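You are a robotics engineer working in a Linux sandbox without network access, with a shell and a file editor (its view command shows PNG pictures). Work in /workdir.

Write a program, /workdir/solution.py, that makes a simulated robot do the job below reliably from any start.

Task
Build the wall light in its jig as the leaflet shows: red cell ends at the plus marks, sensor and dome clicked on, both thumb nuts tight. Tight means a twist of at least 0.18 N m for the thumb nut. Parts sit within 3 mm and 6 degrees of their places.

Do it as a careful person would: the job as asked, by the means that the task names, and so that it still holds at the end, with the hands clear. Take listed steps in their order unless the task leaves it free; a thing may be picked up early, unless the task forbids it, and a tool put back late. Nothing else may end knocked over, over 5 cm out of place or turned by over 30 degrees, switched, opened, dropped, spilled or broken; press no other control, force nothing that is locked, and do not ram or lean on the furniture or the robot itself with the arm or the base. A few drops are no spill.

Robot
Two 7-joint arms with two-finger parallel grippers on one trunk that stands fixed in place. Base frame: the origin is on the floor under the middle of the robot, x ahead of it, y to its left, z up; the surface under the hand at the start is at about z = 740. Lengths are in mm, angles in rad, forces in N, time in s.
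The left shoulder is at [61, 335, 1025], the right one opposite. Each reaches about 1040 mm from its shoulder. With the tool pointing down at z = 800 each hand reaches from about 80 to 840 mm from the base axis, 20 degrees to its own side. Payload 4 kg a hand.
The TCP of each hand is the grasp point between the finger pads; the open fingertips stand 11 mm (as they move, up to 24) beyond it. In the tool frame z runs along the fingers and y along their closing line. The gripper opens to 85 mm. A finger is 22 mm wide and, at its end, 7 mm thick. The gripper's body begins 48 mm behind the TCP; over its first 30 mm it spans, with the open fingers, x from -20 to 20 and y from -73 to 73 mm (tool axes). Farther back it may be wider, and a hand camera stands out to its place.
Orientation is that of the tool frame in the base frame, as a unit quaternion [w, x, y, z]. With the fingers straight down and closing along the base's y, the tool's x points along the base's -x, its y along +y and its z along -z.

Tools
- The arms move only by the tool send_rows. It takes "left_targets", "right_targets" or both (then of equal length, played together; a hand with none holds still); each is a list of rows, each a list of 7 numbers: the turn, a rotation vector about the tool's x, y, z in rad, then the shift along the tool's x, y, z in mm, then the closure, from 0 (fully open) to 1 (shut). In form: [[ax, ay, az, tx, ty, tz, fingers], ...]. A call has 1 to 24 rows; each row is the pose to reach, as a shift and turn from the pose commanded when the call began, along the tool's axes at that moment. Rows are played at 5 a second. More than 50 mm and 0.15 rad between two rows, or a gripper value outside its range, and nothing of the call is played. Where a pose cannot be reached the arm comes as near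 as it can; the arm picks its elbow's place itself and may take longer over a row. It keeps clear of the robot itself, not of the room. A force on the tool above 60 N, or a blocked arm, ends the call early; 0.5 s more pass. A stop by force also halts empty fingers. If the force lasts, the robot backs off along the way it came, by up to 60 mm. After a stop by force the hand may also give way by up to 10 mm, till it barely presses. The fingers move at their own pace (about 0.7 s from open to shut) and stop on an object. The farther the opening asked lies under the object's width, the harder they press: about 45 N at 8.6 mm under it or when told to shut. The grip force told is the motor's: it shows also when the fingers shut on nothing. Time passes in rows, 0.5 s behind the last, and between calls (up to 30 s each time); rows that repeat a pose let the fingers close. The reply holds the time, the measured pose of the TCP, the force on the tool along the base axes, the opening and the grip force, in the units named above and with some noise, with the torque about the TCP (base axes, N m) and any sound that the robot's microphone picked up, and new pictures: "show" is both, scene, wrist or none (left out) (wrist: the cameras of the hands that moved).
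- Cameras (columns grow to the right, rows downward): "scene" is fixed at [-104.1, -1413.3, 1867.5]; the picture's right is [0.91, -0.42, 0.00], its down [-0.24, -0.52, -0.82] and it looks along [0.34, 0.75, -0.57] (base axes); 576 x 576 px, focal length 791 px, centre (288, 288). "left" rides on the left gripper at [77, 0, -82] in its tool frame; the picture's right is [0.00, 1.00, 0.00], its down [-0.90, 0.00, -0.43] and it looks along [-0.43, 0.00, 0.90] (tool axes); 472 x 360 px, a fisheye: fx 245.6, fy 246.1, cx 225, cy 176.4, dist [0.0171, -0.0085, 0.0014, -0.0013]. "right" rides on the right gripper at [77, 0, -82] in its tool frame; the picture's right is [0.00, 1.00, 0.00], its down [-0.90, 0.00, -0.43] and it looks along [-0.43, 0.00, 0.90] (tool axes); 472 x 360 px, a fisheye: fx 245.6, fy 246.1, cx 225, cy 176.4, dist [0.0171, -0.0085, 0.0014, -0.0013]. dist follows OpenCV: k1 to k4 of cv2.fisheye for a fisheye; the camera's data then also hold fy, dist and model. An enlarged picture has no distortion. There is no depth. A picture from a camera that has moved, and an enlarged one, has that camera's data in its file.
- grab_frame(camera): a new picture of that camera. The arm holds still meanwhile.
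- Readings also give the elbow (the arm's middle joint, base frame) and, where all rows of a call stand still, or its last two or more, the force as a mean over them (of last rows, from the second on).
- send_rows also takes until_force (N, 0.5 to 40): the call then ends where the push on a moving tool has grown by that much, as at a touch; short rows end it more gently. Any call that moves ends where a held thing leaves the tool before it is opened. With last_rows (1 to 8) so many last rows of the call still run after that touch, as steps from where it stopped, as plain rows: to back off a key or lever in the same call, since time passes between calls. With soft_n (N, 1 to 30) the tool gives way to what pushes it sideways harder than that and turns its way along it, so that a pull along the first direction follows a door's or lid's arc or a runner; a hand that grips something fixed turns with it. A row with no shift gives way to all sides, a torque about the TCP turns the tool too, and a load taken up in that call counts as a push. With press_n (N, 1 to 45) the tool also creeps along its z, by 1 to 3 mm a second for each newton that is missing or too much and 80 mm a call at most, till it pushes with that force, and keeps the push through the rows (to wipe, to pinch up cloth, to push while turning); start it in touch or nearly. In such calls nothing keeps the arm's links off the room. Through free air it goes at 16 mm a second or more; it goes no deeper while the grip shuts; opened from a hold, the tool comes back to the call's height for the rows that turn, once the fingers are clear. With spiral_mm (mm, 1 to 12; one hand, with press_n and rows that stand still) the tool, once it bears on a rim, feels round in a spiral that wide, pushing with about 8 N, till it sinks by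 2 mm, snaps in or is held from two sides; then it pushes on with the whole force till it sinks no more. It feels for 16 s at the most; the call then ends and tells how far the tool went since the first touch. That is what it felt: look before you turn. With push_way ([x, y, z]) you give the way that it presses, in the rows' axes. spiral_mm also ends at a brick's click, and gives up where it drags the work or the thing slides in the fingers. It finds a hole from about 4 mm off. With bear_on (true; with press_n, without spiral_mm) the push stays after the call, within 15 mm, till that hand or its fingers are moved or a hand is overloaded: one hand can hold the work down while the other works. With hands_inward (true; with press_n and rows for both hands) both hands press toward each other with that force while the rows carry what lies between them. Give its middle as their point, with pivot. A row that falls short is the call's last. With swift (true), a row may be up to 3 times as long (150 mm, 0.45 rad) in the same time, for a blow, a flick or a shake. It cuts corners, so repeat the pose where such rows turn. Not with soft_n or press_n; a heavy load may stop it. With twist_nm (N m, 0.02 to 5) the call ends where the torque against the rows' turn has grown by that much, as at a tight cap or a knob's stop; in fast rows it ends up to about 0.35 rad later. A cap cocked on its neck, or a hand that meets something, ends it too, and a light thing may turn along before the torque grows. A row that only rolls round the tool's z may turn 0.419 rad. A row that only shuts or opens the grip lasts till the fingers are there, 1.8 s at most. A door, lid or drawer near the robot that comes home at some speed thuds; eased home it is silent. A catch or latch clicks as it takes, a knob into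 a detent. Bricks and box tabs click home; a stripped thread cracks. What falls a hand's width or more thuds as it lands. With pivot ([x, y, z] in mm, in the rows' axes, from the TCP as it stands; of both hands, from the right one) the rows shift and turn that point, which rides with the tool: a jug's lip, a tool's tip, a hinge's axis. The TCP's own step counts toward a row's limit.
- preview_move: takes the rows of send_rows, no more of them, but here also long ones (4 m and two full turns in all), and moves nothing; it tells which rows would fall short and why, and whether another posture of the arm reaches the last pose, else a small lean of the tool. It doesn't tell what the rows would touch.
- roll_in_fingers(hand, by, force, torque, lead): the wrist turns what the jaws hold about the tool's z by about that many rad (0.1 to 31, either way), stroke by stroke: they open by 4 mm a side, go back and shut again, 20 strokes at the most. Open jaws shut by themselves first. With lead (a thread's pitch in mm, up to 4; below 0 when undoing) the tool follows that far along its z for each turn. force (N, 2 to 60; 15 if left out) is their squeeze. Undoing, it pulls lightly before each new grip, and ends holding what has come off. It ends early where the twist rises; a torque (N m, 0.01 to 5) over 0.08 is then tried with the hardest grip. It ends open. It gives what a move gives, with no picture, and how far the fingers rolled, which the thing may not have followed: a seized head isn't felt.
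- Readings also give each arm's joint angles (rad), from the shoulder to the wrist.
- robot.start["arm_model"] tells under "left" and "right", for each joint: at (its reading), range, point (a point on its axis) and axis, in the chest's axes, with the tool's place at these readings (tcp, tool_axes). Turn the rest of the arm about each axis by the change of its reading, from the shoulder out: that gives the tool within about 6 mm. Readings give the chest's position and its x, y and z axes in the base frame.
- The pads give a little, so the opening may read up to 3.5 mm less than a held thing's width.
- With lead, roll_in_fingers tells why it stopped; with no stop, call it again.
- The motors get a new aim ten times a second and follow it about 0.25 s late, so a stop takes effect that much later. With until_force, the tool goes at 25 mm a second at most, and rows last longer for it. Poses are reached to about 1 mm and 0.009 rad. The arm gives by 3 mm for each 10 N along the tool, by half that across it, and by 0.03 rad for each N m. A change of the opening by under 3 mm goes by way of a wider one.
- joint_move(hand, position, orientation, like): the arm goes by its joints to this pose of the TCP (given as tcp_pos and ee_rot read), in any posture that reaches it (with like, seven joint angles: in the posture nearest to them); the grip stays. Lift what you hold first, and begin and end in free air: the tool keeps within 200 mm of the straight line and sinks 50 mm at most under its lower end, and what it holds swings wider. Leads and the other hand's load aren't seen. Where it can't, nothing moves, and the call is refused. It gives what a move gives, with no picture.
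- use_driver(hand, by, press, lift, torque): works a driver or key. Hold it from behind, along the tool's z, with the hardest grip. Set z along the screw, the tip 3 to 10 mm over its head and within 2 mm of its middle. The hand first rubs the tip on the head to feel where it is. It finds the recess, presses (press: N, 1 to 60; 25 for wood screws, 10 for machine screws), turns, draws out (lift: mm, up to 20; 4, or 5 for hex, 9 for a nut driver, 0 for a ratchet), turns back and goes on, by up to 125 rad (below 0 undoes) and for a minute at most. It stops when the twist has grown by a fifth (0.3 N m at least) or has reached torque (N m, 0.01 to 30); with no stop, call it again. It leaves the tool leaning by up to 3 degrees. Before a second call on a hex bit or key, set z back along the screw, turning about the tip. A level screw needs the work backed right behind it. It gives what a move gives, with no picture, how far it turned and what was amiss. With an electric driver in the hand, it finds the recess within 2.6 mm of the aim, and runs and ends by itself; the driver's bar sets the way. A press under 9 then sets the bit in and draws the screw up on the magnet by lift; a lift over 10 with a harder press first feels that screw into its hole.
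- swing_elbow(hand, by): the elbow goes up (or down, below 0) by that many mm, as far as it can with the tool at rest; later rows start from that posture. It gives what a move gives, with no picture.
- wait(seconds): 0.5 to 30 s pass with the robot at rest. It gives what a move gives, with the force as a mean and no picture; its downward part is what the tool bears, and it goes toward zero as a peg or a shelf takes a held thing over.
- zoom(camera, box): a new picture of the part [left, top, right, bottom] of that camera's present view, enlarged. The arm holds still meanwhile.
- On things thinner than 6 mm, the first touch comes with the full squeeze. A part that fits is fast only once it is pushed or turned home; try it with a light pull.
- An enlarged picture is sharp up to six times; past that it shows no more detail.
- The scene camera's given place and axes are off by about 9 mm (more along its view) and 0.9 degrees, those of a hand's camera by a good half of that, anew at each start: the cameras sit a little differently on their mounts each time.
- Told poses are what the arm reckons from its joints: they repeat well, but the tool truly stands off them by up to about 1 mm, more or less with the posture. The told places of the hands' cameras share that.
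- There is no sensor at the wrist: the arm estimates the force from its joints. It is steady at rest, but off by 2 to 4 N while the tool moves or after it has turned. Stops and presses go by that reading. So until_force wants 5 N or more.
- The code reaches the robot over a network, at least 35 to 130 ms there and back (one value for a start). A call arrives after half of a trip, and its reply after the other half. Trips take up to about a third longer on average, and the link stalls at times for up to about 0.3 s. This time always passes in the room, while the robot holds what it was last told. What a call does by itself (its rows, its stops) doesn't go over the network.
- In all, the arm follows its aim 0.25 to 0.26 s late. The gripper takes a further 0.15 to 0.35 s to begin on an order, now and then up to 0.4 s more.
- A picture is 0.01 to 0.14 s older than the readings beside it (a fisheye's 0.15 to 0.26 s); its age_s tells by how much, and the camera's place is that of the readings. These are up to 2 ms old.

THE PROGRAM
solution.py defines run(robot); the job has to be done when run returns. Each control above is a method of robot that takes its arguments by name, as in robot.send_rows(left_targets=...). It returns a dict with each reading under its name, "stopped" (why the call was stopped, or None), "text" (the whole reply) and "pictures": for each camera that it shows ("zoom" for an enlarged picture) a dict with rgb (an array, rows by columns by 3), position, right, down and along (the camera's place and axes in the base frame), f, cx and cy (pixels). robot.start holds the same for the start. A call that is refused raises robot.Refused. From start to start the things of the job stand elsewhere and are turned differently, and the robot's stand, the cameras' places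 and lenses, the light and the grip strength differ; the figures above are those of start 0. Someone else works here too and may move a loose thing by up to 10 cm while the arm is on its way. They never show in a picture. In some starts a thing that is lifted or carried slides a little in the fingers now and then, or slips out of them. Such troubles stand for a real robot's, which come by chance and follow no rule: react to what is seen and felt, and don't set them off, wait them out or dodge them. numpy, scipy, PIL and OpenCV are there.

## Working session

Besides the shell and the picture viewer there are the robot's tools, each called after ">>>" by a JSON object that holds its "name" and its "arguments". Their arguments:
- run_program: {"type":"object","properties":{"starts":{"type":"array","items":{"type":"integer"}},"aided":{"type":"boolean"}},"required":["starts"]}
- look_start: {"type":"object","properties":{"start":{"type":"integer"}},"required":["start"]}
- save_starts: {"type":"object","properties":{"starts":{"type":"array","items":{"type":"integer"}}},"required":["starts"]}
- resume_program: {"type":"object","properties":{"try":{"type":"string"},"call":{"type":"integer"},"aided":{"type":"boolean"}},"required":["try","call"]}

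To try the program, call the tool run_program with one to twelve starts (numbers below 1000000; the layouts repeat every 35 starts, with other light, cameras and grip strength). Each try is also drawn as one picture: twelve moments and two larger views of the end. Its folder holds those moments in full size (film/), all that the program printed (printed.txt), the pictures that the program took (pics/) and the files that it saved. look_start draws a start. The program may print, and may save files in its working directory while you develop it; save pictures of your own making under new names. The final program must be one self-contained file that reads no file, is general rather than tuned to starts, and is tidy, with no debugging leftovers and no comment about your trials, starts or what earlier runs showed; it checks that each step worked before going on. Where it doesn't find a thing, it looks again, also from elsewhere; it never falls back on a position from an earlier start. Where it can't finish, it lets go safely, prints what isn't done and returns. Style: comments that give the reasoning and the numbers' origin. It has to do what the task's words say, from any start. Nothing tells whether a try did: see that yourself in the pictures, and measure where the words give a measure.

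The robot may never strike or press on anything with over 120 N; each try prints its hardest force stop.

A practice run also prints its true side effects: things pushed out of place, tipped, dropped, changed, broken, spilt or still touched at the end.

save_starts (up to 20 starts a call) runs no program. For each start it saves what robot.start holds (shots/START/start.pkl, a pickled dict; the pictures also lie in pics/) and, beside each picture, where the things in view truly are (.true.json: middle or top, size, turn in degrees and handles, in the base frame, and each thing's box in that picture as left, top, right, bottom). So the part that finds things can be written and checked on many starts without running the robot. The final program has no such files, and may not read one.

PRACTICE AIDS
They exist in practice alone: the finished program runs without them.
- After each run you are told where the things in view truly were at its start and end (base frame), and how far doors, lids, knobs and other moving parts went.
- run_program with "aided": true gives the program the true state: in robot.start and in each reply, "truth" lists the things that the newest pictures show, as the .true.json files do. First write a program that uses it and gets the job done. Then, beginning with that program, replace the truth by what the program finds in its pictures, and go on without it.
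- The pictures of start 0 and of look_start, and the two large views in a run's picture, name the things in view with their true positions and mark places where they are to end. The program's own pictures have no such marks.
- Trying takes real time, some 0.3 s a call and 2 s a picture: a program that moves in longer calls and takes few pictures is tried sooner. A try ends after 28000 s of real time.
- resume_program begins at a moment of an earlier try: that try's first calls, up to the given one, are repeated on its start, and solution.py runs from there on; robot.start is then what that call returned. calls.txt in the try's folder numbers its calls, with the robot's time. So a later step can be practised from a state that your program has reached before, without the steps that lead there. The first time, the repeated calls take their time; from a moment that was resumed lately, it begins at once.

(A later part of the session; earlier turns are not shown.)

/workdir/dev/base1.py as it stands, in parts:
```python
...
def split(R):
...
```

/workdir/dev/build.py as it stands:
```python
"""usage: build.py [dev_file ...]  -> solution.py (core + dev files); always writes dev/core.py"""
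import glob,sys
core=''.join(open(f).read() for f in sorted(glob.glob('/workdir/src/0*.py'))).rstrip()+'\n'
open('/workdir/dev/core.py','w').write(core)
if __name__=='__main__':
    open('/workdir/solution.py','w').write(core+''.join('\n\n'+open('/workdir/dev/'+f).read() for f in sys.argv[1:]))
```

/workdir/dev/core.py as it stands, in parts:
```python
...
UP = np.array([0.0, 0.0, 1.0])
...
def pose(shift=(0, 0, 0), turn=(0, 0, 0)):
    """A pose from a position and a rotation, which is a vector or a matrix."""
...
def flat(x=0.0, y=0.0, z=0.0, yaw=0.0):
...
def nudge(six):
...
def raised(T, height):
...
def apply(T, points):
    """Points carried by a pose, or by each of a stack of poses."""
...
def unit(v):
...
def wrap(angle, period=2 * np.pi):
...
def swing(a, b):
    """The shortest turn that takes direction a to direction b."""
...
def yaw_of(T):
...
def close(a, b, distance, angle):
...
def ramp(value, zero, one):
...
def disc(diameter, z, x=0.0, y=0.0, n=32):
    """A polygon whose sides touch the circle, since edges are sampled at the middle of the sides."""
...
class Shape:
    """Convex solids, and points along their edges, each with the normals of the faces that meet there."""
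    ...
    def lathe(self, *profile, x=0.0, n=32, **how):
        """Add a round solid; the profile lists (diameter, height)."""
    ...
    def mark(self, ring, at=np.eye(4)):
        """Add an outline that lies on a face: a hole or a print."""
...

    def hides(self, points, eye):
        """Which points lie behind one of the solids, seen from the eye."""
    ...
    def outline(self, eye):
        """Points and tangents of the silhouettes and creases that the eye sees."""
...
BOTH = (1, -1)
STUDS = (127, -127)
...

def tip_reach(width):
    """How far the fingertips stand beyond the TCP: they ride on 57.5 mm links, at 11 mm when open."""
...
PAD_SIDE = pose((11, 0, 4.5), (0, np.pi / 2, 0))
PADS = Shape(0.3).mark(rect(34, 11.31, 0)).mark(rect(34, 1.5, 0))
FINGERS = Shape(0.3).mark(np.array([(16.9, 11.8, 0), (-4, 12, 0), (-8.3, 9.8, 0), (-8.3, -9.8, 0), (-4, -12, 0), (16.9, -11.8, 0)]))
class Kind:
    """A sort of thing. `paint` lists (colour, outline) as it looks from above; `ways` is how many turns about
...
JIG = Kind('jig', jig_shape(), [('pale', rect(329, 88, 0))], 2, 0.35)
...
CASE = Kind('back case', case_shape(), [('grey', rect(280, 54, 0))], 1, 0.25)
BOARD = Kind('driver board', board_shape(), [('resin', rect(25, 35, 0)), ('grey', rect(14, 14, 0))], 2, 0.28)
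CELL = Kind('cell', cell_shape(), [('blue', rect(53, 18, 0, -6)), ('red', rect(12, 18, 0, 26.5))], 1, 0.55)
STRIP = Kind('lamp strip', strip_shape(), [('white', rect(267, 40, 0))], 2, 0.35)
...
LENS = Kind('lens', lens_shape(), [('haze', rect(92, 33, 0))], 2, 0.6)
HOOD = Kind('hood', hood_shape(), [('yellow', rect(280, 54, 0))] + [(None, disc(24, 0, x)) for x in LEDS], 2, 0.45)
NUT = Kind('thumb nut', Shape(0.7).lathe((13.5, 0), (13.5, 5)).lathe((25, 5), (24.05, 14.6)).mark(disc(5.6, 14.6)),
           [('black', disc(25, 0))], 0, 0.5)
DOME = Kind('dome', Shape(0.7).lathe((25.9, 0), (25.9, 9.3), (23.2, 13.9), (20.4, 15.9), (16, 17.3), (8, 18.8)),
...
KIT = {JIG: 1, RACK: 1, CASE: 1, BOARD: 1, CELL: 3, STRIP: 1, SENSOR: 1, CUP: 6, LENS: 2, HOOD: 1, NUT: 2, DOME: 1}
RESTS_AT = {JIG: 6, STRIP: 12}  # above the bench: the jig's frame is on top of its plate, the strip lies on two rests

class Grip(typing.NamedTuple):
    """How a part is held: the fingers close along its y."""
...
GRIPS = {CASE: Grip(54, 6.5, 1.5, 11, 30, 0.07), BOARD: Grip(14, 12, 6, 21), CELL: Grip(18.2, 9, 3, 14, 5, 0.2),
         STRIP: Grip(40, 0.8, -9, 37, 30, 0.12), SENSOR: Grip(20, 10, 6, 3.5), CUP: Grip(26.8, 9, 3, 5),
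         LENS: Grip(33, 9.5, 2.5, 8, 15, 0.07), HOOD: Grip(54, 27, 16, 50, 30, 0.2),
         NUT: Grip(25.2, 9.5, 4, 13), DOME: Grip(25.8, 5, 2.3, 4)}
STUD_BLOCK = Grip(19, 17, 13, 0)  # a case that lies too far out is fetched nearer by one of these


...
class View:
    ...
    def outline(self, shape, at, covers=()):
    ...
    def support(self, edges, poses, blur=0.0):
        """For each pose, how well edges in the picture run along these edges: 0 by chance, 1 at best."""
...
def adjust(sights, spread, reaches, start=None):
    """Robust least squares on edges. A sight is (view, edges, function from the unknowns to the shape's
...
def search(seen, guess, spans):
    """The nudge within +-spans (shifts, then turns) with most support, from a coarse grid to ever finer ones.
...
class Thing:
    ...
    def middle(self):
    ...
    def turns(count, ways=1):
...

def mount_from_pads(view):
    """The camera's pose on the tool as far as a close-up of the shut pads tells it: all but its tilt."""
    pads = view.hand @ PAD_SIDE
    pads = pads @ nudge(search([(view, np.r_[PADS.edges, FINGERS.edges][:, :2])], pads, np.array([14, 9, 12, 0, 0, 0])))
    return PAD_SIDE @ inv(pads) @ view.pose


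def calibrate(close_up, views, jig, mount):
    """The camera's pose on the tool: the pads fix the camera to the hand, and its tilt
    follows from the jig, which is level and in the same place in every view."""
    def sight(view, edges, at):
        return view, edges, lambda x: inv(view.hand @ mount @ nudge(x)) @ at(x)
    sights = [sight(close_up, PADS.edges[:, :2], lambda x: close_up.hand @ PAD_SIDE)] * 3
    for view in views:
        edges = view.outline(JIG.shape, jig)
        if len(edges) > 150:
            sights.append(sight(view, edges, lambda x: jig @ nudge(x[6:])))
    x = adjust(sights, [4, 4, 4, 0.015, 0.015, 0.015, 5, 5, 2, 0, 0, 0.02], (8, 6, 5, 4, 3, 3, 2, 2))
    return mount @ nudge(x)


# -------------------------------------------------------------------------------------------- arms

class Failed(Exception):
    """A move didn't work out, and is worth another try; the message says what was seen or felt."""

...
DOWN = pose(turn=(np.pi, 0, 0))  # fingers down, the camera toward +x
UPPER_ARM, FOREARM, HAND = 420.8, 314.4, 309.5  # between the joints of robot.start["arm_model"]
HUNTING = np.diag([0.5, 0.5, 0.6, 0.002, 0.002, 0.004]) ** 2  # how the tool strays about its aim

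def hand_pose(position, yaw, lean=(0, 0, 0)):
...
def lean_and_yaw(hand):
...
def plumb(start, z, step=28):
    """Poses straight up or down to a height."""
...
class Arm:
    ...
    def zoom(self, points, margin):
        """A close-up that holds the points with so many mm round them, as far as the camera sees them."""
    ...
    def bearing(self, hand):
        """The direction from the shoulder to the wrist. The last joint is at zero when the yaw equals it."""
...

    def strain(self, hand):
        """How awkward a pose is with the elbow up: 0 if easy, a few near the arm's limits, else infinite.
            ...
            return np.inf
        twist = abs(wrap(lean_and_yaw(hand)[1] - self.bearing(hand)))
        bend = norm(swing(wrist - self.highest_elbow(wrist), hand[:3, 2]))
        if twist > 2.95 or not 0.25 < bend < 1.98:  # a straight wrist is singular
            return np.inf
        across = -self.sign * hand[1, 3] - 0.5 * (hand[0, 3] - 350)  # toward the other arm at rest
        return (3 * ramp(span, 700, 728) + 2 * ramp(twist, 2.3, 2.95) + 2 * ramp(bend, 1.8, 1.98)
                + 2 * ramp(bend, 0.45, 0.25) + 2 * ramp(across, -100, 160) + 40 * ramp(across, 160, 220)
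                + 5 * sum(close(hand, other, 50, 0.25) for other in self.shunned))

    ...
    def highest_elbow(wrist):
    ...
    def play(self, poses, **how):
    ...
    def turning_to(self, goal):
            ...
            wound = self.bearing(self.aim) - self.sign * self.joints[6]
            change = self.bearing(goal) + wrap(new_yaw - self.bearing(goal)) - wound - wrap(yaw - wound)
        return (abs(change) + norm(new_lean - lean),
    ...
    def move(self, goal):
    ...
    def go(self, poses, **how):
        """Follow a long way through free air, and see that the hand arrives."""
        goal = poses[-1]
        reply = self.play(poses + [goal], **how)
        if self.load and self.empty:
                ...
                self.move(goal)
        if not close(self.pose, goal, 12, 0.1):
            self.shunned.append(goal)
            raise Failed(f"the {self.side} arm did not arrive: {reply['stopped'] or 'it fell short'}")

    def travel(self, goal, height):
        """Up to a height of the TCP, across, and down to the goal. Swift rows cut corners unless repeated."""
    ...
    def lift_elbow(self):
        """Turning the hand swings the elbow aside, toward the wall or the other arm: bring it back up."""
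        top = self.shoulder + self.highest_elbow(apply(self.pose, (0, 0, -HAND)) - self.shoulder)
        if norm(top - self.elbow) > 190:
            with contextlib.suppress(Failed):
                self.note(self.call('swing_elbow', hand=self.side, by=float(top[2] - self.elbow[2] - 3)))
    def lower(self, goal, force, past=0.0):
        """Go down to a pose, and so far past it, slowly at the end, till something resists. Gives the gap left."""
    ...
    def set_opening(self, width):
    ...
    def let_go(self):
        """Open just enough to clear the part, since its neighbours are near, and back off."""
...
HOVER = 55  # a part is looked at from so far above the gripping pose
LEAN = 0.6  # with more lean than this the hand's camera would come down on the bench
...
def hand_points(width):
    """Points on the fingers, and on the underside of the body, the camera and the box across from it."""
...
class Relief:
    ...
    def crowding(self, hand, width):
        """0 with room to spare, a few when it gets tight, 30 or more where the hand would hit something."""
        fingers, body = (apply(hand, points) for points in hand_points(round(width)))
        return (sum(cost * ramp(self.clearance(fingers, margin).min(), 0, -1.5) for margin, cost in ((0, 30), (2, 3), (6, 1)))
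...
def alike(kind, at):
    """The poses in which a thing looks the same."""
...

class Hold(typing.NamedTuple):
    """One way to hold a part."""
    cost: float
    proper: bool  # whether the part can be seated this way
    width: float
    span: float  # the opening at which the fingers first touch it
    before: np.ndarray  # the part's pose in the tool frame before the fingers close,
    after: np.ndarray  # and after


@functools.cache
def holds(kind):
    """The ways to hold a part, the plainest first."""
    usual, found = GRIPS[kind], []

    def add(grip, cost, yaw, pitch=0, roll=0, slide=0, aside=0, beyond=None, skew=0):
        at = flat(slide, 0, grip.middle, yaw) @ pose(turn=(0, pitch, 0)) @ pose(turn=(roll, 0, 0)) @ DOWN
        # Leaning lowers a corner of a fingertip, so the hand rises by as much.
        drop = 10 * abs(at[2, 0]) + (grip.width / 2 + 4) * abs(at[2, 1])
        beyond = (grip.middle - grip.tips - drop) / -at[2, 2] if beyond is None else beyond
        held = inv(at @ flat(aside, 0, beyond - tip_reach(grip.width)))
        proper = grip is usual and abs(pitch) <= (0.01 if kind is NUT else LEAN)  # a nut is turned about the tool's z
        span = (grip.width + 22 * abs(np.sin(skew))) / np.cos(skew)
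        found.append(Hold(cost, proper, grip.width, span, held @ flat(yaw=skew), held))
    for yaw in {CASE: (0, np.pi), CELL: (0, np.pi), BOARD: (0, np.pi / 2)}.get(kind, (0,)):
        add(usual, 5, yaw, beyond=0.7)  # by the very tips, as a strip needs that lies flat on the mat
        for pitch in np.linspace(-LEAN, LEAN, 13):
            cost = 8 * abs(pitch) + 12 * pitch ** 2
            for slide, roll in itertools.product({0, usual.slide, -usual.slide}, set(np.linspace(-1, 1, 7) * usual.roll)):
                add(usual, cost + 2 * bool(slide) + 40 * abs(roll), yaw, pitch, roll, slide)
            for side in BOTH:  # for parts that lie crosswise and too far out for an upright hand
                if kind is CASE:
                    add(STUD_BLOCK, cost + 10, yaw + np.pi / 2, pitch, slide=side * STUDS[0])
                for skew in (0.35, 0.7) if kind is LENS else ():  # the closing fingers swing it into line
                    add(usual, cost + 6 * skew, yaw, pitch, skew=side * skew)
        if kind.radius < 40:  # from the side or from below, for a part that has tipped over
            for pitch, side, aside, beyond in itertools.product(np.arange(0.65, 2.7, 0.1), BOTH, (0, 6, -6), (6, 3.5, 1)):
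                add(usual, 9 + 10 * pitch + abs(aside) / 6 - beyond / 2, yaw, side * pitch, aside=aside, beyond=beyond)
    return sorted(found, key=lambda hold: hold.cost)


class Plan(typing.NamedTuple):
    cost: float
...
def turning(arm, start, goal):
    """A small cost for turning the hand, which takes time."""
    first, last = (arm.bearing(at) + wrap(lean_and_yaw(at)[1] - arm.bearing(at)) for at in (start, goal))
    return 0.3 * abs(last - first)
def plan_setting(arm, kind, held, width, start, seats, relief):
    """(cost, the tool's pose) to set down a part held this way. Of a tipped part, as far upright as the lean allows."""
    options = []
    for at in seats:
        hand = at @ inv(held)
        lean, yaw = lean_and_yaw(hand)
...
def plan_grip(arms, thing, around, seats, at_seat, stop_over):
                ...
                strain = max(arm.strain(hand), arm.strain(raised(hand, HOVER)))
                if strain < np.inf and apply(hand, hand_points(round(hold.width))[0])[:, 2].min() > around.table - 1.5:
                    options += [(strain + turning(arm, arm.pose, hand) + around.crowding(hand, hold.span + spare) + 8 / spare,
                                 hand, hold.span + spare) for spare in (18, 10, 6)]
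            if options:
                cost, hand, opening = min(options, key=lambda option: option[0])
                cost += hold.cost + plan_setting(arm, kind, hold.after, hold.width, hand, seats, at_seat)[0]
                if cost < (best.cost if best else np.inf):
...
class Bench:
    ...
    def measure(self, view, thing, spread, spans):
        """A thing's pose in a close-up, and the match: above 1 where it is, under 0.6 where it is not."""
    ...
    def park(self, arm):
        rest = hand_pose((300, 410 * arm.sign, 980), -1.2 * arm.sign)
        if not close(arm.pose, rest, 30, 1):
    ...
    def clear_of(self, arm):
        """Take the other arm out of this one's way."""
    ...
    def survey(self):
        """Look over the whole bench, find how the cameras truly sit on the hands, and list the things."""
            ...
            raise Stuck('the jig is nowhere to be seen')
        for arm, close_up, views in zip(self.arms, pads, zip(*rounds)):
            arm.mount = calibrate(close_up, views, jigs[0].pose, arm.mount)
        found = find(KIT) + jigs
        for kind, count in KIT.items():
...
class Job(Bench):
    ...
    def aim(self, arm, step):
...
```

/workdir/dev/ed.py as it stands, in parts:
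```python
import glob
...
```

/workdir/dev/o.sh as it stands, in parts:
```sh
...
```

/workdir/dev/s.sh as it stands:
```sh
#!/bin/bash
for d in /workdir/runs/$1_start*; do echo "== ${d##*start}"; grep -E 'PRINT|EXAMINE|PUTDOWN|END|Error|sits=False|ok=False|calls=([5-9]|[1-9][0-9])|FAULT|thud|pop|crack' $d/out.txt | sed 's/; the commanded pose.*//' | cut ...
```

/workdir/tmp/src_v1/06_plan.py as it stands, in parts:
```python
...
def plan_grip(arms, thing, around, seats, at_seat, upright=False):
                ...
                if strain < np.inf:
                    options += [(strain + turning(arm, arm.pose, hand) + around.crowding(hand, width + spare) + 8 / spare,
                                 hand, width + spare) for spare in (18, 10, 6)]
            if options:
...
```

View /workdir/tmp/m.png

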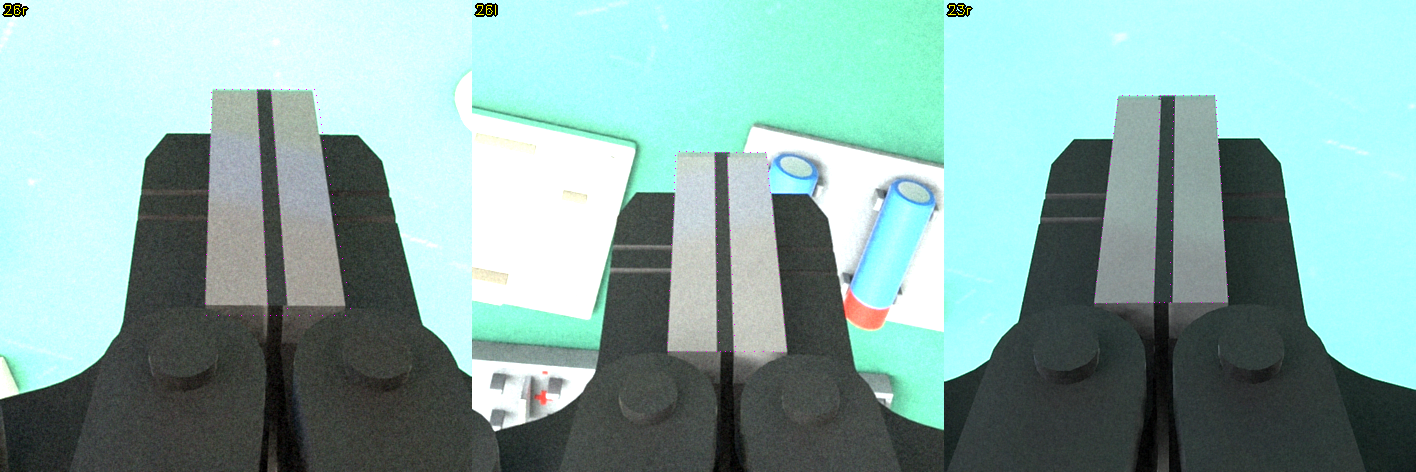

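```bash
cd /workdir/dev; cat > t17.py <<'E'
from t16 import *
def cal2(A,B,jig,zs=0.5,reaches=(8, 6, 5, 4, 3, 3, 2, 2),w=3):
    sights=[]; mounts=[]
    for k,(close_up,views,_,mount) in enumerate((A,B)):
        close_up.pose=close_up.hand@mount
        x=adjust([(close_up,PADS.edges[:,:2],lambda x:inv(mount)@PAD_SIDE@nudge(x))],(9,9,9,.015,.015,.015),(9,7,5,4,3,2))
        mount=PAD_SIDE@inv(PAD_SIDE@nudge(x))@mount; mounts.append(mount)
        def sight(view, edges, at,mount=mount,k=k):
            return view, edges, lambda x: inv(view.hand @ mount @ nudge(x[6*k:])) @ at(x)
        sights += [sight(close_up, PADS.edges[:, :2], lambda x,c=close_up: c.hand @ PAD_SIDE)] * w
        for view in views:
            edges = view.outline(JIG.shape, jig)
            if len(edges) > 150: sights.append(sight(view, edges, lambda x: jig @ nudge(x[12:])))
    x = adjust(sights, [4, 4, 4, 0.015, 0.015, 0.015]*2+[5, 5, zs, 0, 0, 0.02], reaches)
    return [m@nudge(x[6*k:]) for k,m in enumerate(mounts)],jig@nudge(x[12:])
for d in sorted(glob.glob('/workdir/runs/020_*')):
    run=d.split('/')[-1]; L=log(run); A,B=grab(run); jig=A[2].copy(); jig[2,3]=745.7
    ms,j=cal2(A,B,jig)
    sup=[]
    for a,m in zip((A,B),ms):
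        a[0].pose=a[0].hand@m; sup.append(a[0].support(PADS.edges[:,:2],(a[0].hand@PAD_SIDE)[None])[0].round(2))
    print(run,*[errs(L,s,m).round(1) for s,m in zip(('left','right'),ms)],j[:3,3].round(1),*sup)
E
python t17.py
```

```text
020_start0 [ 0.6  0.5 -0.3] [-0.2  0.1  0.2] [533.2 -60.3 745.6] 0.54 0.67
020_start18 [-0.   0.1  1.7] [-0.   0.8  1.7] [633.7 -60.  745.4] 0.63 0.62
020_start21 [-0.1  0.1  0.2] [ 0.2  1.6 -0.4] [532.9  89.4 745.2] 0.69 0.73
020_start23 [-0.8  0.   0.6] [0.3 0.4 0.4] [532.7 140.3 745.5] 0.57 0.59
020_start26 [0.1 0.3 0.7] [-0.8 -0.3  1.9] [582.5 139.6 745.5] 0.59 0.51
020_start34 [-0.8  1.1  1.8] [-0.3 -0.2  1.4] [583.   38.6 745.6] 0.62 0.68
020_start6 [ 0.4 -0.6 -0.1] [ 0.6 -0.3  0.1] [533.6  39.8 745.5] 0.68 0.62
020_start9 [-0.5  0.5  0.7] [-0.6  0.4  1.5] [533.4  39.4 745.5] 0.58 0.66
```

```bash
cd /workdir/dev; cat > t18.py <<'E'
from t import *
import glob,collections
M=collections.defaultdict(list)
for d in sorted(sum((glob.glob(f'/workdir/runs/{a}_*') for a in sys.argv[1:]),[])):
    run=d.split('/')[-1]; L=log(run)
    for f in L['fits']:
        s=f['spread']; ph={(9,9):'insp',(2,.5):'pick',(5,1):'hold',(1.5,1.5):'carr2',(0.7,0.7):'carr'}.get(tuple(s[:2]))
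        if tuple(s[:3])==(2,2,1): ph='carr' if s[4]==0.002 else 'seat'
        if ph: M[f['kind'],ph].append(f['match']*KINDS[f['kind']].crisp)
for k in KINDS:
    print(f'{k[-6:]:6} {KINDS[k].crisp:.2f}',*[f"{ph}:{'/'.join(str(int(100*x)) for x in np.percentile(M[k,ph],[0,15,50]))}" for ph in('insp','pick','hold','seat','carr','carr2') if M[k,ph]])
E
python t18.py 017 020
```

```text
jig    0.35 carr:61/64/66 carr2:66/68/70
rack   0.30
k case 0.25 insp:27/46/48 pick:40/49/53 hold:11/48/52 seat:47/48/49 carr:3/39/47 carr2:0/45/53
 board 0.28 insp:41/51/56 pick:39/42/45 hold:45/47/53 seat:0/52/55
cell   0.55 insp:62/69/72 pick:57/63/66 hold:60/62/69 seat:0/65/67
 strip 0.35 insp:8/62/64 pick:43/60/66 hold:22/60/65 seat:65/65/66 carr:16/49/54 carr2:0/55/66
sensor 0.45 insp:1/69/73 pick:52/55/56 hold:58/60/63 seat:59/63/66
or cup 0.52 insp:0/67/72 pick:33/52/64 hold:49/68/72 seat:18/69/74
lens   0.60 insp:40/70/83 pick:19/57/73 hold:66/74/79 seat:22/55/65
hood   0.45 insp:32/42/67 pick:22/35/63 hold:31/43/66 seat:64/65/66 carr:44/52/66 carr2:52/64/66
mb nut 0.50 insp:25/35/49 pick:24/26/35 hold:46/47/49 seat:46/47/48
dome   0.64 insp:35/46/81 pick:42/43/51 hold:53/59/66 seat:74/80/87
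```

```bash
cd /workdir/dev; for s in 0 23; do n=$(grep "closed to" ../runs/020_start$s/out.txt | head -1 | sed 's/\[\([0-9]*\).*/\1/'); ./r.sh 020 $s $((n-5)) $((n+14)) | grep -v "stops so far" | cut -c1-130; python tr.py 020_start$s $((n-5)) $((n+14)) lens; done; grep -h "PICK lens" ../runs/020_*/out.txt | cut -c1-100
```

```text
[188 314] fit#96 v71 strip m=2.17 d=[-0.27 -0.36 -0.25] [0 0 4] z=772.0
[188 314] fit#97 v71 lens m=1.07 d=[0.41 0.17 0.61] [ 0 -10 1] z=782.8
[188 314] SEAT lens shows=True sits=True off=[ 0.49 -0.79 1.21] [ -4 -10 2]
[188 314] STEP 14 lens
[188 314] PICK lens [ 849. -365. 746.] tilt=0 right cost=14.8 open=80 lean=[ -0. -29. 0.] yaw=52
[190 319] fit#98 v72 lens m=1.42 d=[-0.11 -0.3 0.23] [ 0 0 -10] z=740.7
[191 322] lowered err=[ 0.3 0.4 -0.2] [4 1 3] F=[-0.1 1. -0.3]
[192 324] > send_rows {} stopped in row 1 (right hand): the held thing left the tool
[192 324] PRINT Trying again: the fingers closed to 24 mm where the lens was.
[200 335] EXAMINE#1 v75 lens [ 852. -362. 745.] -> [ 851.7 -361.3 745.2] tilt=0 m=1.28 cpu=7
[200 335] STEP 14 lens
[200 335] PICK lens [ 852. -361. 745.] tilt=0 right cost=11.6 open=61 lean=[-0. 23. 0.] yaw=-133
[202 346] fit#99 v76 lens m=1.25 d=[1.48 0.05 1.05] [ 1 1 -4] z=741.1
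[203 349] lowered err=[-0.3 0.3 -0. ] [ 0 -4 1] F=[-0.1 -0.6 0.4]
[205 350] fit#100 v77 lens m=0.93 d=[ 1.2 -0.29 -0.11] [ 0 0 125] z=740.9
[205 350] gripped w=34.7 dheld=[ 1.02 -0.36 -1. ] [ -3 -3 124] F=[-0.4 -1. 2.3]
187 lens[535, 4, 786]y-90t0 lens[849, -365, 745]y91t0
192 lens[847, -359, 748]y67t37
193 lens[849, -360, 748]y67t26
194 lens[852, -361, 745]y67t0
204 lens[852, -361, 746]y54t2
206 lens[581, -173, 812]y85t2
[196 350] fit#97 v72 strip m=1.95 d=[-0.16 0.27 -0.03] [0 0 7] z=770.5
[196 350] fit#98 v72 lens m=1.04 d=[ 0.45 -0.81 0.19] [ -5 -16 10] z=780.9
[196 350] SEAT lens shows=True sits=True off=[ 0.12 -1.13 0.79] [-1 -9 1]
[196 350] STEP 14 lens
[196 350] PICK lens [ 816. -162. 745.] tilt=0 right cost=12.0 open=80 lean=[ -0. -17. 0.] yaw=52
[199 359] fit#99 v73 lens m=1.40 d=[ 1.03 -2.23 -0.24] [0 0 2] z=739.1
[200 362] lowered err=[-0.3 0. -0.6] [-4 1 -5] F=[-0.6 0.6 1.7]
[201 364] PRINT Trying again: the fingers closed to 24 mm where the lens was.
[209 377] EXAMINE#1 v76 lens [ 822. -164. 748.] -> [ 821.2 -163.8 742.5] tilt=1 m=1.16 cpu=9
[209 377] STEP 14 lens
[209 377] PICK lens [ 821. -164. 743.] tilt=1 right cost=10.2 open=51 lean=[ -0. -23. 0.] yaw=66
[211 391] fit#100 v77 lens m=1.48 d=[0.19 1.2 1.3 ] [0 0 1] z=738.6
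[212 394] lowered err=[ 0. -0.6 -0.4] [ 4 0 -1] F=[0.3 0.3 1.3]
[214 396] fit#101 v78 lens m=1.29 d=[0.05 0.17 0.32] [0 0 2] z=738.9
[214 396] gripped w=32.8 dheld=[0.43 0.11 1.05] [-2 2 2] F=[0.3 1.5 1.9]
196 lens[532, 75, 786]y-91t0 lens[818, -161, 745]y93t0
201 lens[816, -161, 750]y68t48
202 lens[817, -162, 748]y67t38
203 lens[820, -164, 745]y66t0
213 lens[820, -163, 746]y66t2
215 lens[580, 124, 806]y87t2
[175 296] PICK lens [ 714. -197.  746.] tilt=0 right cost=1.6 open=51 lean=[-0. -0.  0.] yaw=94
[188 314] PICK lens [ 849. -365.  746.] tilt=0 right cost=14.8 open=80 lean=[ -0. -29.   0.] yaw=52
[200 335] PICK lens [ 852. -361.  745.] tilt=0 right cost=11.6 open=61 lean=[-0. 23.  0.] yaw=-133
[168 279] PICK lens [711. -15. 745.] tilt=0 right cost=4.8 open=51 lean=[-0. -6.  0.] yaw=61
[182 301] PICK lens [ 804. -165.  745.] tilt=0 right cost=6.3 open=51 lean=[ -0. -17.   0.] yaw=-19
[182 326] PICK lens [411. -19. 745.] tilt=0 left cost=2.4 open=51 lean=[-0. -0.  0.] yaw=-103
[196 350] PICK lens [ 816. -162.  745.] tilt=0 right cost=12.0 open=80 lean=[ -0. -17.   0.] yaw=52
[209 377] PICK lens [ 821. -164.  743.] tilt=1 right cost=10.2 open=51 lean=[ -0. -23.   0.] yaw=66
[223 411] PICK lens [532. 207. 785.] tilt=0 left cost=1.6 open=51 lean=[-0. -0.  0.] yaw=-90
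[295 474] PICK lens [ 763. -302.  744.] tilt=0 right cost=7.4 open=51 lean=[ -3. -11.   0.] yaw=90
[311 506] PICK lens [783.  37. 745.] tilt=0 left cost=8.9 open=61 lean=[ -0. -23.   0.] yaw=-60
[177 318] PICK lens [424.  79. 744.] tilt=0 left cost=1.6 open=51 lean=[-0. -0.  0.] yaw=-96
[191 341] PICK lens [ 688. -150.  745.] tilt=0 right cost=1.7 open=51 lean=[-0. -0.  0.] yaw=99
[390 890] PICK lens [723. 189. 745.] tilt=0 left cost=1.6 open=51 lean=[-0. -0.  0.] yaw=90
[400 915] PICK lens [724. 189. 746.] tilt=11 left cost=2.7 open=51 lean=[-1. -0.  0.] yaw=-90
[479 1147] PICK lens [ 421. -126.  772.] tilt=2 right cost=6.3 open=51 lean=[-0. -0.  0.] yaw=90
[491 1178] PICK lens [ 423. -127.  766.] tilt=15 left cost=8.4 open=80 lean=[-0. -0.  0.] yaw=-50
[504 1217] PICK lens [ 421. -126.  771.] tilt=3 right cost=6.7 open=51 lean=[-0. -0.  0.] yaw=-90
[521 1261] PICK lens [ 508. -604.  752.] tilt=25 right cost=3.0 open=51 lean=[ 1.  6. -0.] yaw=-93
[532 1294] PICK lens [ 508. -609.  749.] tilt=7 right cost=2.8 open=51 lean=[-0. -0.  0.] yaw=-90
[594 1483] PICK lens [ 422. -126.  774.] tilt=2 left cost=6.7 open=51 lean=[-4. -6.  0.] yaw=-90
[609 1522] PICK lens [ 417. -129.  757.] tilt=20 right cost=6.4 open=80 lean=[-0. -0.  0.] yaw=129
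[619 1551] PICK lens [ 421. -128.  759.] tilt=11 right cost=8.2 open=80 lean=[-0. -0.  0.] yaw=-51
[630 1586] PICK lens [ 417. -125.  773.] tilt=5 right cost=4.7 open=61 lean=[-0. -0.  0.] yaw=69
[642 1616] PICK lens [ 412. -125.  766.] tilt=9 right cost=13.8 open=80 lean=[-0. 29.  0.] yaw=-53
[652 1653] PICK lens [ 412. -129.  766.] tilt=10 left cost=7.5 open=80 lean=[-0. -0.  0.] yaw=-53
```

```bash
cd /workdir/dev; cat > exp.py <<'E'
def _exp(job):
    job.survey()
    near,far=sorted((t for t in job.loose if t.kind is LENS),key=lambda t:t.middle[0])
    def tr(arm,t): arm.zoom(t.points,25); _say('  TRUTH',[(x['centre'],x['yaw'],x.get('tilt')) for x in _R[-1][2]['truth'] if 'lens' in x['name'] and norm(x['centre']-t.middle)<130],arm.force)
    arm=job.arms[1]; job.clear_of(arm)
    at=max(alike(LENS,far.pose),key=lambda a:a[0,1]); out=at[:3,1]
    lean=0.35
    hand=hand_pose(apply(at,(0,16.4+12,2.5)),yaw_of(at)+np.pi/2,lean*np.cross(out,UP))@flat(11,0,-tip_reach(40))
    arm.asked=40; arm.travel(raised(hand,40),860); tr(arm,far); arm.lower(hand,9)
    for k in range(3):
        arm.play([pose(-out*d)@arm.aim for d in (6,12,18,24,30,30)]); tr(arm,far)
    arm.move(pose(out*8+UP*5)@arm.aim); arm.let_go(); tr(arm,far)
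    arm=job.arms[0 if near.middle[1]>-50 else 1]; job.clear_of(arm)
    for roll in (0.12,0.16,0.2,0.23):
        def H():
            hs=[]
            for at in alike(LENS,near.pose):
                h=at@flat(z=9.5)@pose(turn=(roll*np.sign(at[0,1]),0,0))@DOWN
                low=apply(h,hand_points(33)[0])[:,2].min()
                hs.append(h@flat(z=(low-740)/np.cos(roll)))
            return min(hs,key=arm.strain)
        arm.asked=45; arm.travel(raised(H(),HOVER),840)
        near.pose,m=job.measure(arm.zoom(near.points,14),near,(9,9,1,.003,.003,.1),(10,10,0,0,0,.1))
        hand=H(); arm.lower(hand,9); arm.set_opening(24); _say('closed',roll,arm.width,arm.squeeze); tr(arm,near)
        arm.play(plumb(arm.aim,hand[2,3]+25,10)); a=arm.aim; arm.play([flat(x)@a for x in (20,40,20,0,0)]); _say('  shaken',arm.width,arm.squeeze); tr(arm,near)
        arm.lower(raised(hand,1),9); arm.let_go(); tr(arm,near)
Job.build=_exp
E
python build.py hook.py exp.py
```

```text
(no output)
```

>>> {"name": "run_program", "arguments": {"starts": [23,0], "aided": true}}

```text
start 23: the program ran to its end; ended at 98 s after 60 calls; force stops 0; side effects: none; picture: runs/022_start23/film.png
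truly, at the start (base frame, mm): back case middle [642.0, 282.0, 771.0], turned -92.0 degrees; light hood middle [631.0, -20.0, 761.0], turned -91.0 degrees; lamp strip middle [715.0, 240.0, 755.0], turned -90.0 degrees; lithium cell middle [502.0, 504.0, 752.0], turned -75.0 degrees; lithium cell middle [458.0, 384.0, 752.0], turned -164.0 degrees; lithium cell middle [330.0, 199.0, 749.0], turned 165.0 degrees; driver board middle [573.0, 329.0, 749.0], turned -155.0 degrees; reflector cup middle [426.0, 141.0, 748.0], turned -103.0 degrees; reflector cup middle [665.0, -213.0, 748.0], turned -112.0 degrees; reflector cup middle [566.0, -175.0, 748.0], turned -162.0 degrees; reflector cup middle [475.0, -70.0, 748.0], turned -179.0 degrees; reflector cup middle [462.0, -217.0, 748.0], turned -91.0 degrees; reflector cup middle [316.0, -117.0, 748.0], turned 57.0 degrees; triple lens middle [412.0, -17.0, 745.0], turned -103.0 degrees; triple lens middle [818.0, -161.0, 745.0], turned 93.0 degrees; sensor block middle [362.0, 449.0, 749.0], turned -66.0 degrees
truly, at the end (base frame, mm): back case middle [642.0, 282.0, 771.0], turned -92.0 degrees; light hood middle [631.0, -20.0, 761.0], turned -91.0 degrees; lamp strip middle [715.0, 240.0, 755.0], turned -90.0 degrees; lithium cell middle [502.0, 504.0, 752.0], turned -75.0 degrees; lithium cell middle [458.0, 384.0, 752.0], turned -164.0 degrees; lithium cell middle [330.0, 199.0, 749.0], turned 165.0 degrees; driver board middle [573.0, 329.0, 749.0], turned -155.0 degrees; reflector cup middle [426.0, 141.0, 748.0], turned -103.0 degrees; reflector cup middle [665.0, -213.0, 748.0], turned -112.0 degrees; reflector cup middle [566.0, -175.0, 748.0], turned -162.0 degrees; reflector cup middle [475.0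, -70.0, 748.0], turned -179.0 degrees; reflector cup middle [462.0, -217.0, 748.0], turned -91.0 degrees; reflector cup middle [316.0, -117.0, 748.0], turned 57.0 degrees; triple lens middle [409.0, -17.0, 745.0], turned -102.0 degrees; triple lens middle [734.0, -164.0, 745.0], turned 92.0 degrees; sensor block middle [362.0, 449.0, 749.0], turned -66.0 degrees

start 0: the program ran to its end; ended at 97 s after 68 calls; force stops 0; side effects: none; picture: runs/022_start0/film.png
truly, at the start (base frame, mm): back case middle [540.0, 354.0, 771.0], turned -172.0 degrees; light hood middle [621.0, -162.0, 761.0], turned 94.0 degrees; lamp strip middle [715.0, 40.0, 755.0], turned -90.0 degrees; lithium cell middle [448.0, 264.0, 752.0], turned -6.0 degrees; lithium cell middle [335.0, 121.0, 749.0], turned -101.0 degrees; lithium cell middle [502.0, 125.0, 749.0], turned -23.0 degrees; driver board middle [428.0, 71.0, 749.0], turned -73.0 degrees; reflector cup middle [381.0, -140.0, 748.0], turned -136.0 degrees; reflector cup middle [406.0, -336.0, 748.0], turned -172.0 degrees; reflector cup middle [444.0, -424.0, 748.0], turned 35.0 degrees; reflector cup middle [377.0, -77.0, 748.0], turned -151.0 degrees; reflector cup middle [453.0, -118.0, 748.0], turned -147.0 degrees; reflector cup middle [306.0, -114.0, 748.0], turned -46.0 degrees; triple lens middle [714.0, -196.0, 745.0], turned -86.0 degrees; triple lens middle [849.0, -365.0, 745.0], turned 91.0 degrees; sensor block middle [627.0, 102.0, 749.0], turned -118.0 degrees
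truly, at the end (base frame, mm): back case middle [540.0, 354.0, 771.0], turned -172.0 degrees; light hood middle [621.0, -162.0, 761.0], turned 94.0 degrees; lamp strip middle [715.0, 40.0, 755.0], turned -90.0 degrees; lithium cell middle [448.0, 264.0, 752.0], turned -6.0 degrees; lithium cell middle [335.0, 121.0, 749.0], turned -101.0 degrees; lithium cell middle [502.0, 125.0, 749.0], turned -23.0 degrees; driver board middle [428.0, 71.0, 749.0], turned -73.0 degrees; reflector cup middle [381.0, -140.0, 748.0], turned -136.0 degrees; reflector cup middle [406.0, -336.0, 748.0], turned -172.0 degrees; reflector cup middle [444.0, -424.0, 748.0], turned 35.0 degrees; reflector cup middle [377.0, -77.0, 748.0], turned -151.0 degrees; reflector cup middle [453.0, -118.0, 748.0], turned -147.0 degrees; reflector cup middle [306.0, -114.0, 748.0], turned -46.0 degrees; triple lens middle [712.0, -196.0, 745.0], turned -86.0 degrees; triple lens middle [768.0, -368.0, 745.0], turned 92.0 degrees; sensor block middle [627.0, 102.0, 749.0], turned -118.0 degrees
```

```bash
cd /workdir/dev; for s in 23 0; do grep -E "closed|shaken|TRUTH|Error|thud" ../runs/022_start$s/out.txt | sed 's/\.0//g; s/^[^]]*]//; s/  */ /g; s/TRUTH//' | tr -d '\n' | sed 's/closed/\nclosed/g'; echo; done
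```

```text
  [([818, -161, 745], 93, 0)] [-0.9 -1.6 -1. ]  [([793, -161, 745], 92, 0)] [1. 0.5 1. ]  [([764, -163, 745], 92, 0)] [-0.1 0.5 0.5]  [([734, -164, 745], 92, 0)] [0.1 0.9 0.3]  [([734, -164, 745], 92, 0)] [-0.8 1.4 -0.3] 
closed 0.12 32.8 31.2  [([412, -17, 746], -103, 2)] [-0.3 -0.5 0.1] shaken 32.8 31.3  [([412, -16, 771], -103, 2)] [ 0.4 0.5 -2.6]  [([410, -17, 745], -103, 0)] [-0.1 -0.6 0.6] 
closed 0.16 32.8 41  [([411, -17, 746], -103, 1)] [-0.3 -0.9 0.8] shaken 32.8 40.7  [([411, -16, 771], -103, 1)] [ 0.3 -1.3 -0.6]  [([410, -17, 745], -103, 0)] [-2.1 0.3 0.1] 
closed 0.2 32.5 33  [([410, -17, 746], -103, 3)] [-1.3 1.6 0.7] shaken 32.5 33.5  [([410, -17, 772], -103, 3)] [-0.6 2.2 -0.9]  [([409, -17, 745], -102, 0)] [-1.3 -0.6 0.4]
  [([849, -365, 745], 91, 0)] [ 1.3 1.5 -0.3]  [([828, -366, 745], 92, 0)] [ 0.4 -0.4 -1.4]  [([797, -367, 745], 92, 0)] [ 1.3 -0.1 0. ]  [([768, -368, 745], 92, 0)] [ 0.5 0.2 -0.7]  [([768, -368, 745], 92, 0)] [ 0.1 -0.2 -0.8] 
closed 0.12 32.9 35.4  [([714, -196, 746], -87, 1)] [ 1.1 -0.8 -0.1] shaken 32.9 35.1  [([714, -197, 770], -87, 1)] [ 1.2 -1.2 -0.2]  [([714, -197, 745], -86, 0)] [-1.3 1.2 -1.4] 
closed 0.16 32.9 35.4  [([713, -197, 746], -86, 2)] [-0.7 0. 1.1] shaken 32.9 34.8  [([713, -197, 770], -86, 2)] [-0.9 0.1 0.7]  [([713, -197, 745], -87, 0)] [ 1.1 0.4 -1. ] 
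closed 0.2 32.5 34.6  [([712, -197, 746], -86, 2)] [ 0.4 -0.7 0.7] shaken 32.5 34.7  [([713, -197, 771], -86, 2)] [-0.1 0.5 -0.1]  [([711, -197, 745], -86, 0)] [ 0.8 -0.1 0.3] 
closed 0.23 23.9 0.3  [([716, -196, 748], -86, 34)] [-0.9 0. 0.3] shaken 23.9 0.1  [([711, -197, 745], -86, 0)] [-1.6 0.1 0. ]  [([712, -196, 745], -86, 0)] [-0.4 -0.7 0. ]
```

```bash
cd /workdir/dev; cp -r ../src ../src_v2_020; python - <<'E'
from ed import *
sub(1,'''    def hides(self, points, eye):''','''    def include(self, other, at):
        """Add another shape at a pose."""
        edges = other.edges @ at[:3, :3].T
        edges[:, 0] += at[:3, 3]
        self.edges = np.r_[self.edges, edges]
        for normals, offsets, corners in other.solids:
            turned = normals @ at[:3, :3].T
            self.solids.append((turned, offsets + turned @ at[:3, 3], apply(at, corners)))

    def hides(self, points, eye):''')
sub(2,'''def tip_reach(width):''','''def nut_shape():
    """The knob's side is fluted, so of the knob only the top has a clean rim."""
    return (Shape(0.7).lathe((13.5, 0), (13.5, 5)).lathe((25, 5), (24.05, 14.6), edges=False)
            .lathe((24.05, 14.4), (24.05, 14.6), solid=False).mark(disc(5.6, 14.6)))


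def tip_reach(width):''',
'''NUT = Kind('thumb nut', Shape(0.7).lathe((13.5, 0), (13.5, 5)).lathe((25, 5), (24.05, 14.6)).mark(disc(5.6, 14.6)),
           [('black', disc(25, 0))], 0, 0.5)''','''NUT = Kind('thumb nut', nut_shape(), [('black', disc(25, 0))], 0, 0.5)''',
'''LENS: Grip(33, 9.5, 2.5, 8, 15, 0.07)''','''LENS: Grip(33, 9.5, 1, 8, 15, 0.15)''',
'''STUD_BLOCK = Grip(19, 17, 13, 0)  # a case that lies too far out is fetched nearer by one of these
''','''SOCKET = Grip(24.6, 3.2, 1.7, 37)  # the pads slide off the thin edge of a strip that lies flat on the mat
STUD_BLOCK = Grip(19, 17, 13, 0)  # a case that lies too far out is fetched nearer by one of these,
RAKE = Grip(25, 9.5, 2.5, 0)  # and such a lens is drawn nearer with the open fingers
''')
between(4,'def mount_from_pads',None,'''def mount_from_pads(view):
    """The camera's pose on the tool as far as a close-up of the shut pads tells it: all but its tilt."""
    pads = view.hand @ PAD_SIDE
    pads = pads @ nudge(search([(view, np.r_[PADS.edges, FINGERS.edges][:, :2])], pads, np.array([16, 10, 14, 0, 0, 0])))
    sight = view, PADS.edges[:, :2], lambda x: inv(view.pose) @ pads @ nudge(x)
    return PAD_SIDE @ inv(pads @ nudge(adjust([sight], (9, 9, 9, 0.015, 0.015, 0.015), (9, 7, 5, 4, 3, 2)))) @ view.pose


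def calibrate(mounts, close_ups, rounds, jig):
    """Both cameras' poses on their tools: the pads fix a camera to its hand, and its tilt
    follows from the jig, which is level and in the same place in every view."""
    def sight(k, view, edges, at):
        return view, edges, lambda x: inv(view.hand @ mounts[k] @ nudge(x[6 * k:])) @ at(x)
    sights = []
    for k, close_up in enumerate(close_ups):
        sights += [sight(k, close_up, PADS.edges[:, :2], lambda x, pads=close_up.hand @ PAD_SIDE: pads)] * 3
        for pair in rounds:
            edges = pair[k].outline(JIG.shape, jig)
            if len(edges) > 150:
                sights.append(sight(k, pair[k], edges, lambda x: jig @ nudge(x[12:])))
    x = adjust(sights, [4, 4, 4, 0.015, 0.015, 0.015] * 2 + [5, 5, 0.5, 0, 0, 0.02], (8, 6, 5, 4, 3, 3, 2, 2))
    return [mount @ nudge(x[6 * k:]) for k, mount in enumerate(mounts)]


''')
sub(5,'''    def strain(self, hand):''','''    def twist(self, hand):
        return wrap(lean_and_yaw(hand)[1] - self.bearing(hand))

    def strain(self, hand):''',
'''        twist = abs(wrap(lean_and_yaw(hand)[1] - self.bearing(hand)))
        bend = norm(swing(wrist - self.highest_elbow(wrist), hand[:3, 2]))
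        if twist > 2.95 or not 0.25 < bend < 1.98:  # a straight wrist is singular
''','''        twist, elbow = abs(self.twist(hand)), self.highest_elbow(wrist)
        bend, forward = norm(swing(wrist - elbow, hand[:3, 2])), elbow[:2] @ unit(wrist[:2])
        if twist > 2.95 or not 0.25 < bend < 1.98 or forward < 50:  # a straight wrist or an upright upper arm is singular
''',
'''+ 2 * ramp(bend, 0.45, 0.25) + 2 * ramp(across, -100, 160) + 40 * ramp(across, 160, 220)
                + 5 * sum''','''+ 2 * ramp(bend, 0.45, 0.25) + 4 * ramp(forward, 130, 50) + 2 * ramp(across, -100, 160)
                + 40 * ramp(across, 160, 220) + 5 * sum''',
'''change = self.bearing(goal) + wrap(new_yaw - self.bearing(goal)) - wound''','''change = self.bearing(goal) + self.twist(goal) - wound''')
between(5,'''        goal = poses[-1]
        reply = self.play(poses + [goal], **how)''','''        if not close(self.pose, goal, 12, 0.1):''','''        goal, poses, stopped = poses[-1], poses + poses[-1:], None
        while poses and not stopped:
            # The elbow follows half of the hand's way, and swings by up to 125 mm for each radian that the hand turns.
            swung = 125 * self.sign * (self.twist(self.aim) - np.array([self.twist(at) for at in poses]))
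            out = swung + self.sign * (self.elbow[1] + (np.array(poses)[:, 1, 3] - self.aim[1, 3]) / 2)
            count = 1 + np.argmax(np.r_[(swung > 60) & (out > ELBOW_ROOM), True])
            stopped, poses = self.play(poses[:count], **how)['stopped'], poses[count:]
            if self.load and self.empty:
                raise Failed(f'the {self.load.kind.name} left the fingers on the way')
            if not stopped:
                self.lift_elbow()
        if not stopped and not close(self.pose, goal, 6, 0.05) and close(self.pose, goal, 60, 1):
            self.move(goal)
''')
sub(5,'''{reply['stopped'] or 'it fell short'}''','''{stopped or 'it fell short'}''',
'''        if norm(top - self.elbow) > 190:
''','''        if norm(top - self.elbow) > 160 or abs(self.elbow[1]) > max(abs(top[1]) + 50, ELBOW_ROOM - 50):
''',
'''HUNTING = ''','''ELBOW_ROOM = 470  # to either side; the bench's side wall may be as near as 570
HUNTING = ''')
between(6,'class Hold(','class Plan(','''class Hold(typing.NamedTuple):
    """One way to hold a part."""
    cost: float
    grip: Grip
    held: np.ndarray  # the part's pose in the tool frame
    proper: bool  # whether the part can be seated this way


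@functools.cache
def holds(kind):
    """The ways to hold a part, the plainest first."""
    usual, found = GRIPS[kind], []

    def add(grip, cost, yaw, pitch, roll=0, spot=(0, 0), aside=0, beyond=None):
        at = flat(*spot, grip.middle, yaw) @ pose(turn=(0, pitch, 0)) @ pose(turn=(roll, 0, 0)) @ DOWN
        # Leaning lowers a corner of a fingertip, so the hand rises by as much.
        drop = 10 * abs(at[2, 0]) + (grip.width / 2 + 4) * abs(at[2, 1])
        beyond = (grip.middle - grip.tips - drop) / -at[2, 2] if beyond is None else beyond
        proper = grip in (usual, SOCKET) and abs(pitch) <= (0.01 if kind is NUT else LEAN)  # a nut turns about the tool's z
        found.append(Hold(cost, grip, inv(at @ flat(aside, 0, beyond - tip_reach(grip.width))), proper))
    for yaw in {CASE: (0, np.pi), CELL: (0, np.pi), BOARD: (0, np.pi / 2)}.get(kind, (0,)):
        for pitch in np.linspace(-LEAN, LEAN, 13):
            cost = 8 * abs(pitch) + 12 * pitch ** 2
            for slide, roll in itertools.product({0, usual.slide, -usual.slide}, set(np.linspace(-1, 1, 7) * usual.roll)):
                add(usual, cost + 2 * bool(slide) + 40 * abs(roll), yaw, pitch, roll, (slide, 0))
            for side in BOTH:
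                if kind is CASE:
                    add(STUD_BLOCK, cost + 10, yaw + np.pi / 2, pitch, spot=(side * STUDS[0], 0))
                if kind is STRIP:
                    add(SOCKET, cost + 8 + 2 * side, (1 + side) * np.pi / 4, pitch)
                if kind is LENS and side * pitch < -0.25:  # fingers that lean over the far edge keep it from tipping
                    add(RAKE, cost + 5, np.pi / 2, pitch, spot=(0, 33 * side))
        if kind.radius < 40:  # from the side or from below, for a part that has tipped over
            for pitch, side, aside, beyond in itertools.product(np.arange(0.65, 2.7, 0.1), BOTH, (0, 6, -6), (6, 3.5, 1)):
                add(usual, 9 + 10 * pitch + abs(aside) / 6 - beyond / 2, yaw, side * pitch, aside=aside, beyond=beyond)
    return sorted(found, key=lambda hold: hold.cost)


''')
sub(6,'''arm.bearing(at) + wrap(lean_and_yaw(at)[1] - arm.bearing(at)) for at''','''arm.bearing(at) + arm.twist(at) for at''',
'''            options = []
            for at in alike(kind, thing.pose):
                hand = at @ inv(hold.before)''','''            options, width = [], hold.grip.width
            for at in alike(kind, thing.pose):
                hand = at @ inv(hold.held)''','hand_points(round(hold.width))','hand_points(round(width))',
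'''around.crowding(hand, hold.span + spare) + 8 / spare,
                                 hand, hold.span + spare)''','''around.crowding(hand, width + spare) + 8 / spare,
                                 hand, width + spare)''','hold.after, hold.width, hand','hold.held, width, hand')
sub(7,'''        for arm, close_up, views in zip(self.arms, pads, zip(*rounds)):
            arm.mount = calibrate(close_up, views, jigs[0].pose, arm.mount)
''','''        jig = raised(jigs[0].pose, self.table + RESTS_AT[JIG] - jigs[0].pose[2, 3])
        for arm, mount in zip(self.arms, calibrate([arm.mount for arm in self.arms], pads, rounds, jig)):
            arm.mount = mount
''','''hand_pose((300, 410 * arm.sign, 980), -1.2 * arm.sign)''','''hand_pose((400, 430 * arm.sign, self.table + 150), -0.3 * arm.sign)''')
sub(2,'RESTS_AT = {JIG: 6,','RESTS_AT = {JIG: 5.8,')
E
cat t8.py; cat t13.py
```

```text
from t import *
NAMES={'back case':CASE,'light hood':HOOD,'lamp strip':STRIP,'lithium cell':CELL,'driver board':BOARD,'reflector cup':CUP,'triple lens':LENS,'sensor block':SENSOR,'sensor dome':DOME,'thumb nut':NUT}
class Rb: pass
def mk(s):
    r=Rb(); r.start=pickle.load(open(f'../shots/{s}/start.pkl','rb')); j=Job(r)
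    j.loose=[Thing(NAMES[t['name']],flat(*t['centre'][:2],740+RESTS_AT.get(NAMES[t['name']],0),np.radians(t['yaw']))) for t in truth(s) if t['name'] in NAMES]
    st=[t for t in j.loose if t.kind is STRIP][0]
    J=flat(*(st.pose[:2,3]-[183,100]),746,-np.pi/2); jx,jy=J[:2,3]; P=j.chart.points(0)
    j.fixed=[Thing(JIG,J)]
    j.room_map=np.minimum(np.maximum(jx+235-P[...,0],abs(P[...,1]-jy)-212),np.minimum(jx+458-P[...,0],jy+630-P[...,1]))
    return j
if __name__=='__main__':
  for s in range(int(sys.argv[1]),35,2):
    j=mk(s); out=[]
    for step in STEPS:
        th,p,spots=j.choose(step)
        if not th:
            c=[t for t in j.loose if t.kind is step.kind]
            if not c: continue
            th=c[0]; out.append(f'{th.kind.name} NONE {th.middle.round()} {np.degrees(yaw_of(th.pose)):.0f}')
        else:
            l=np.degrees(lean_and_yaw(inv(p.hold.after))[0])
            if p.hold.span>p.hold.width or p.cost>9 or spots or abs(p.hand[2,1])>.01: out.append(f'{th.kind.name.split()[-1]} {p.arm.side[0]} c{p.cost:.0f} r{np.degrees(p.hand[2,1]):.0f} p{np.degrees(p.hand[2,0]):.0f}'+(' STOP' if spots else '')+(f' span{p.hold.span:.0f}' if p.hold.span>p.hold.width else '')+(f' {th.middle.round()}' if p.cost>14 else ''))
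        th.pose=j.seat(step); j.loose.remove(th); j.fixed.append(th)
    print(s,j.fixed[0].pose[:2,3].astype(int),' | '.join(out),flush=True)
from t import *
def redo(run,k,show=None):
    L=log(run); e=L['exams'][k]; j=Job.__new__(Job); j.table=e['table']; j.fixed=[Thing(KINDS[n],p) for n,p,f in e['things']]; j.loose=[]; j.chart=Chart((180,-660),(1060,720),2); j.room_map=np.full(j.chart.size,1000.)
    vs=[vw(L,i) for i in e['views']]; it=iter(vs)
    class A: zoom=frame=lambda *a: next(it)
    j.look_down=lambda *a: A(); t0=time.time(); kind=KINDS[e['kind']]; r=j.examine(kind,e['spot'])
    tr=[(t['centre'],t['tilt']) for t in e['truth'] or [] if e['kind'].split()[-1] in t['name'] and norm(np.array(t['centre'][:2])-e['spot'][:2])<70]
    print(run,k,e['kind'],e['spot'].round(),r and f'{r.middle.round(1)} tilt={np.degrees(tilt_of(r.pose)):.0f} m={r.score-1:.2f}',tr,f'{time.time()-t0:.0f}s',flush=True)
    if show is not None: show+=[draw(v,[(kind.shape,r.pose)] if r else []) for v in vs]
if __name__=='__main__':
    ims=[]
    for k in sys.argv[2:]: redo(sys.argv[1],int(k),ims)
    mont(ims,4,'/workdir/tmp/m.png',1)
```

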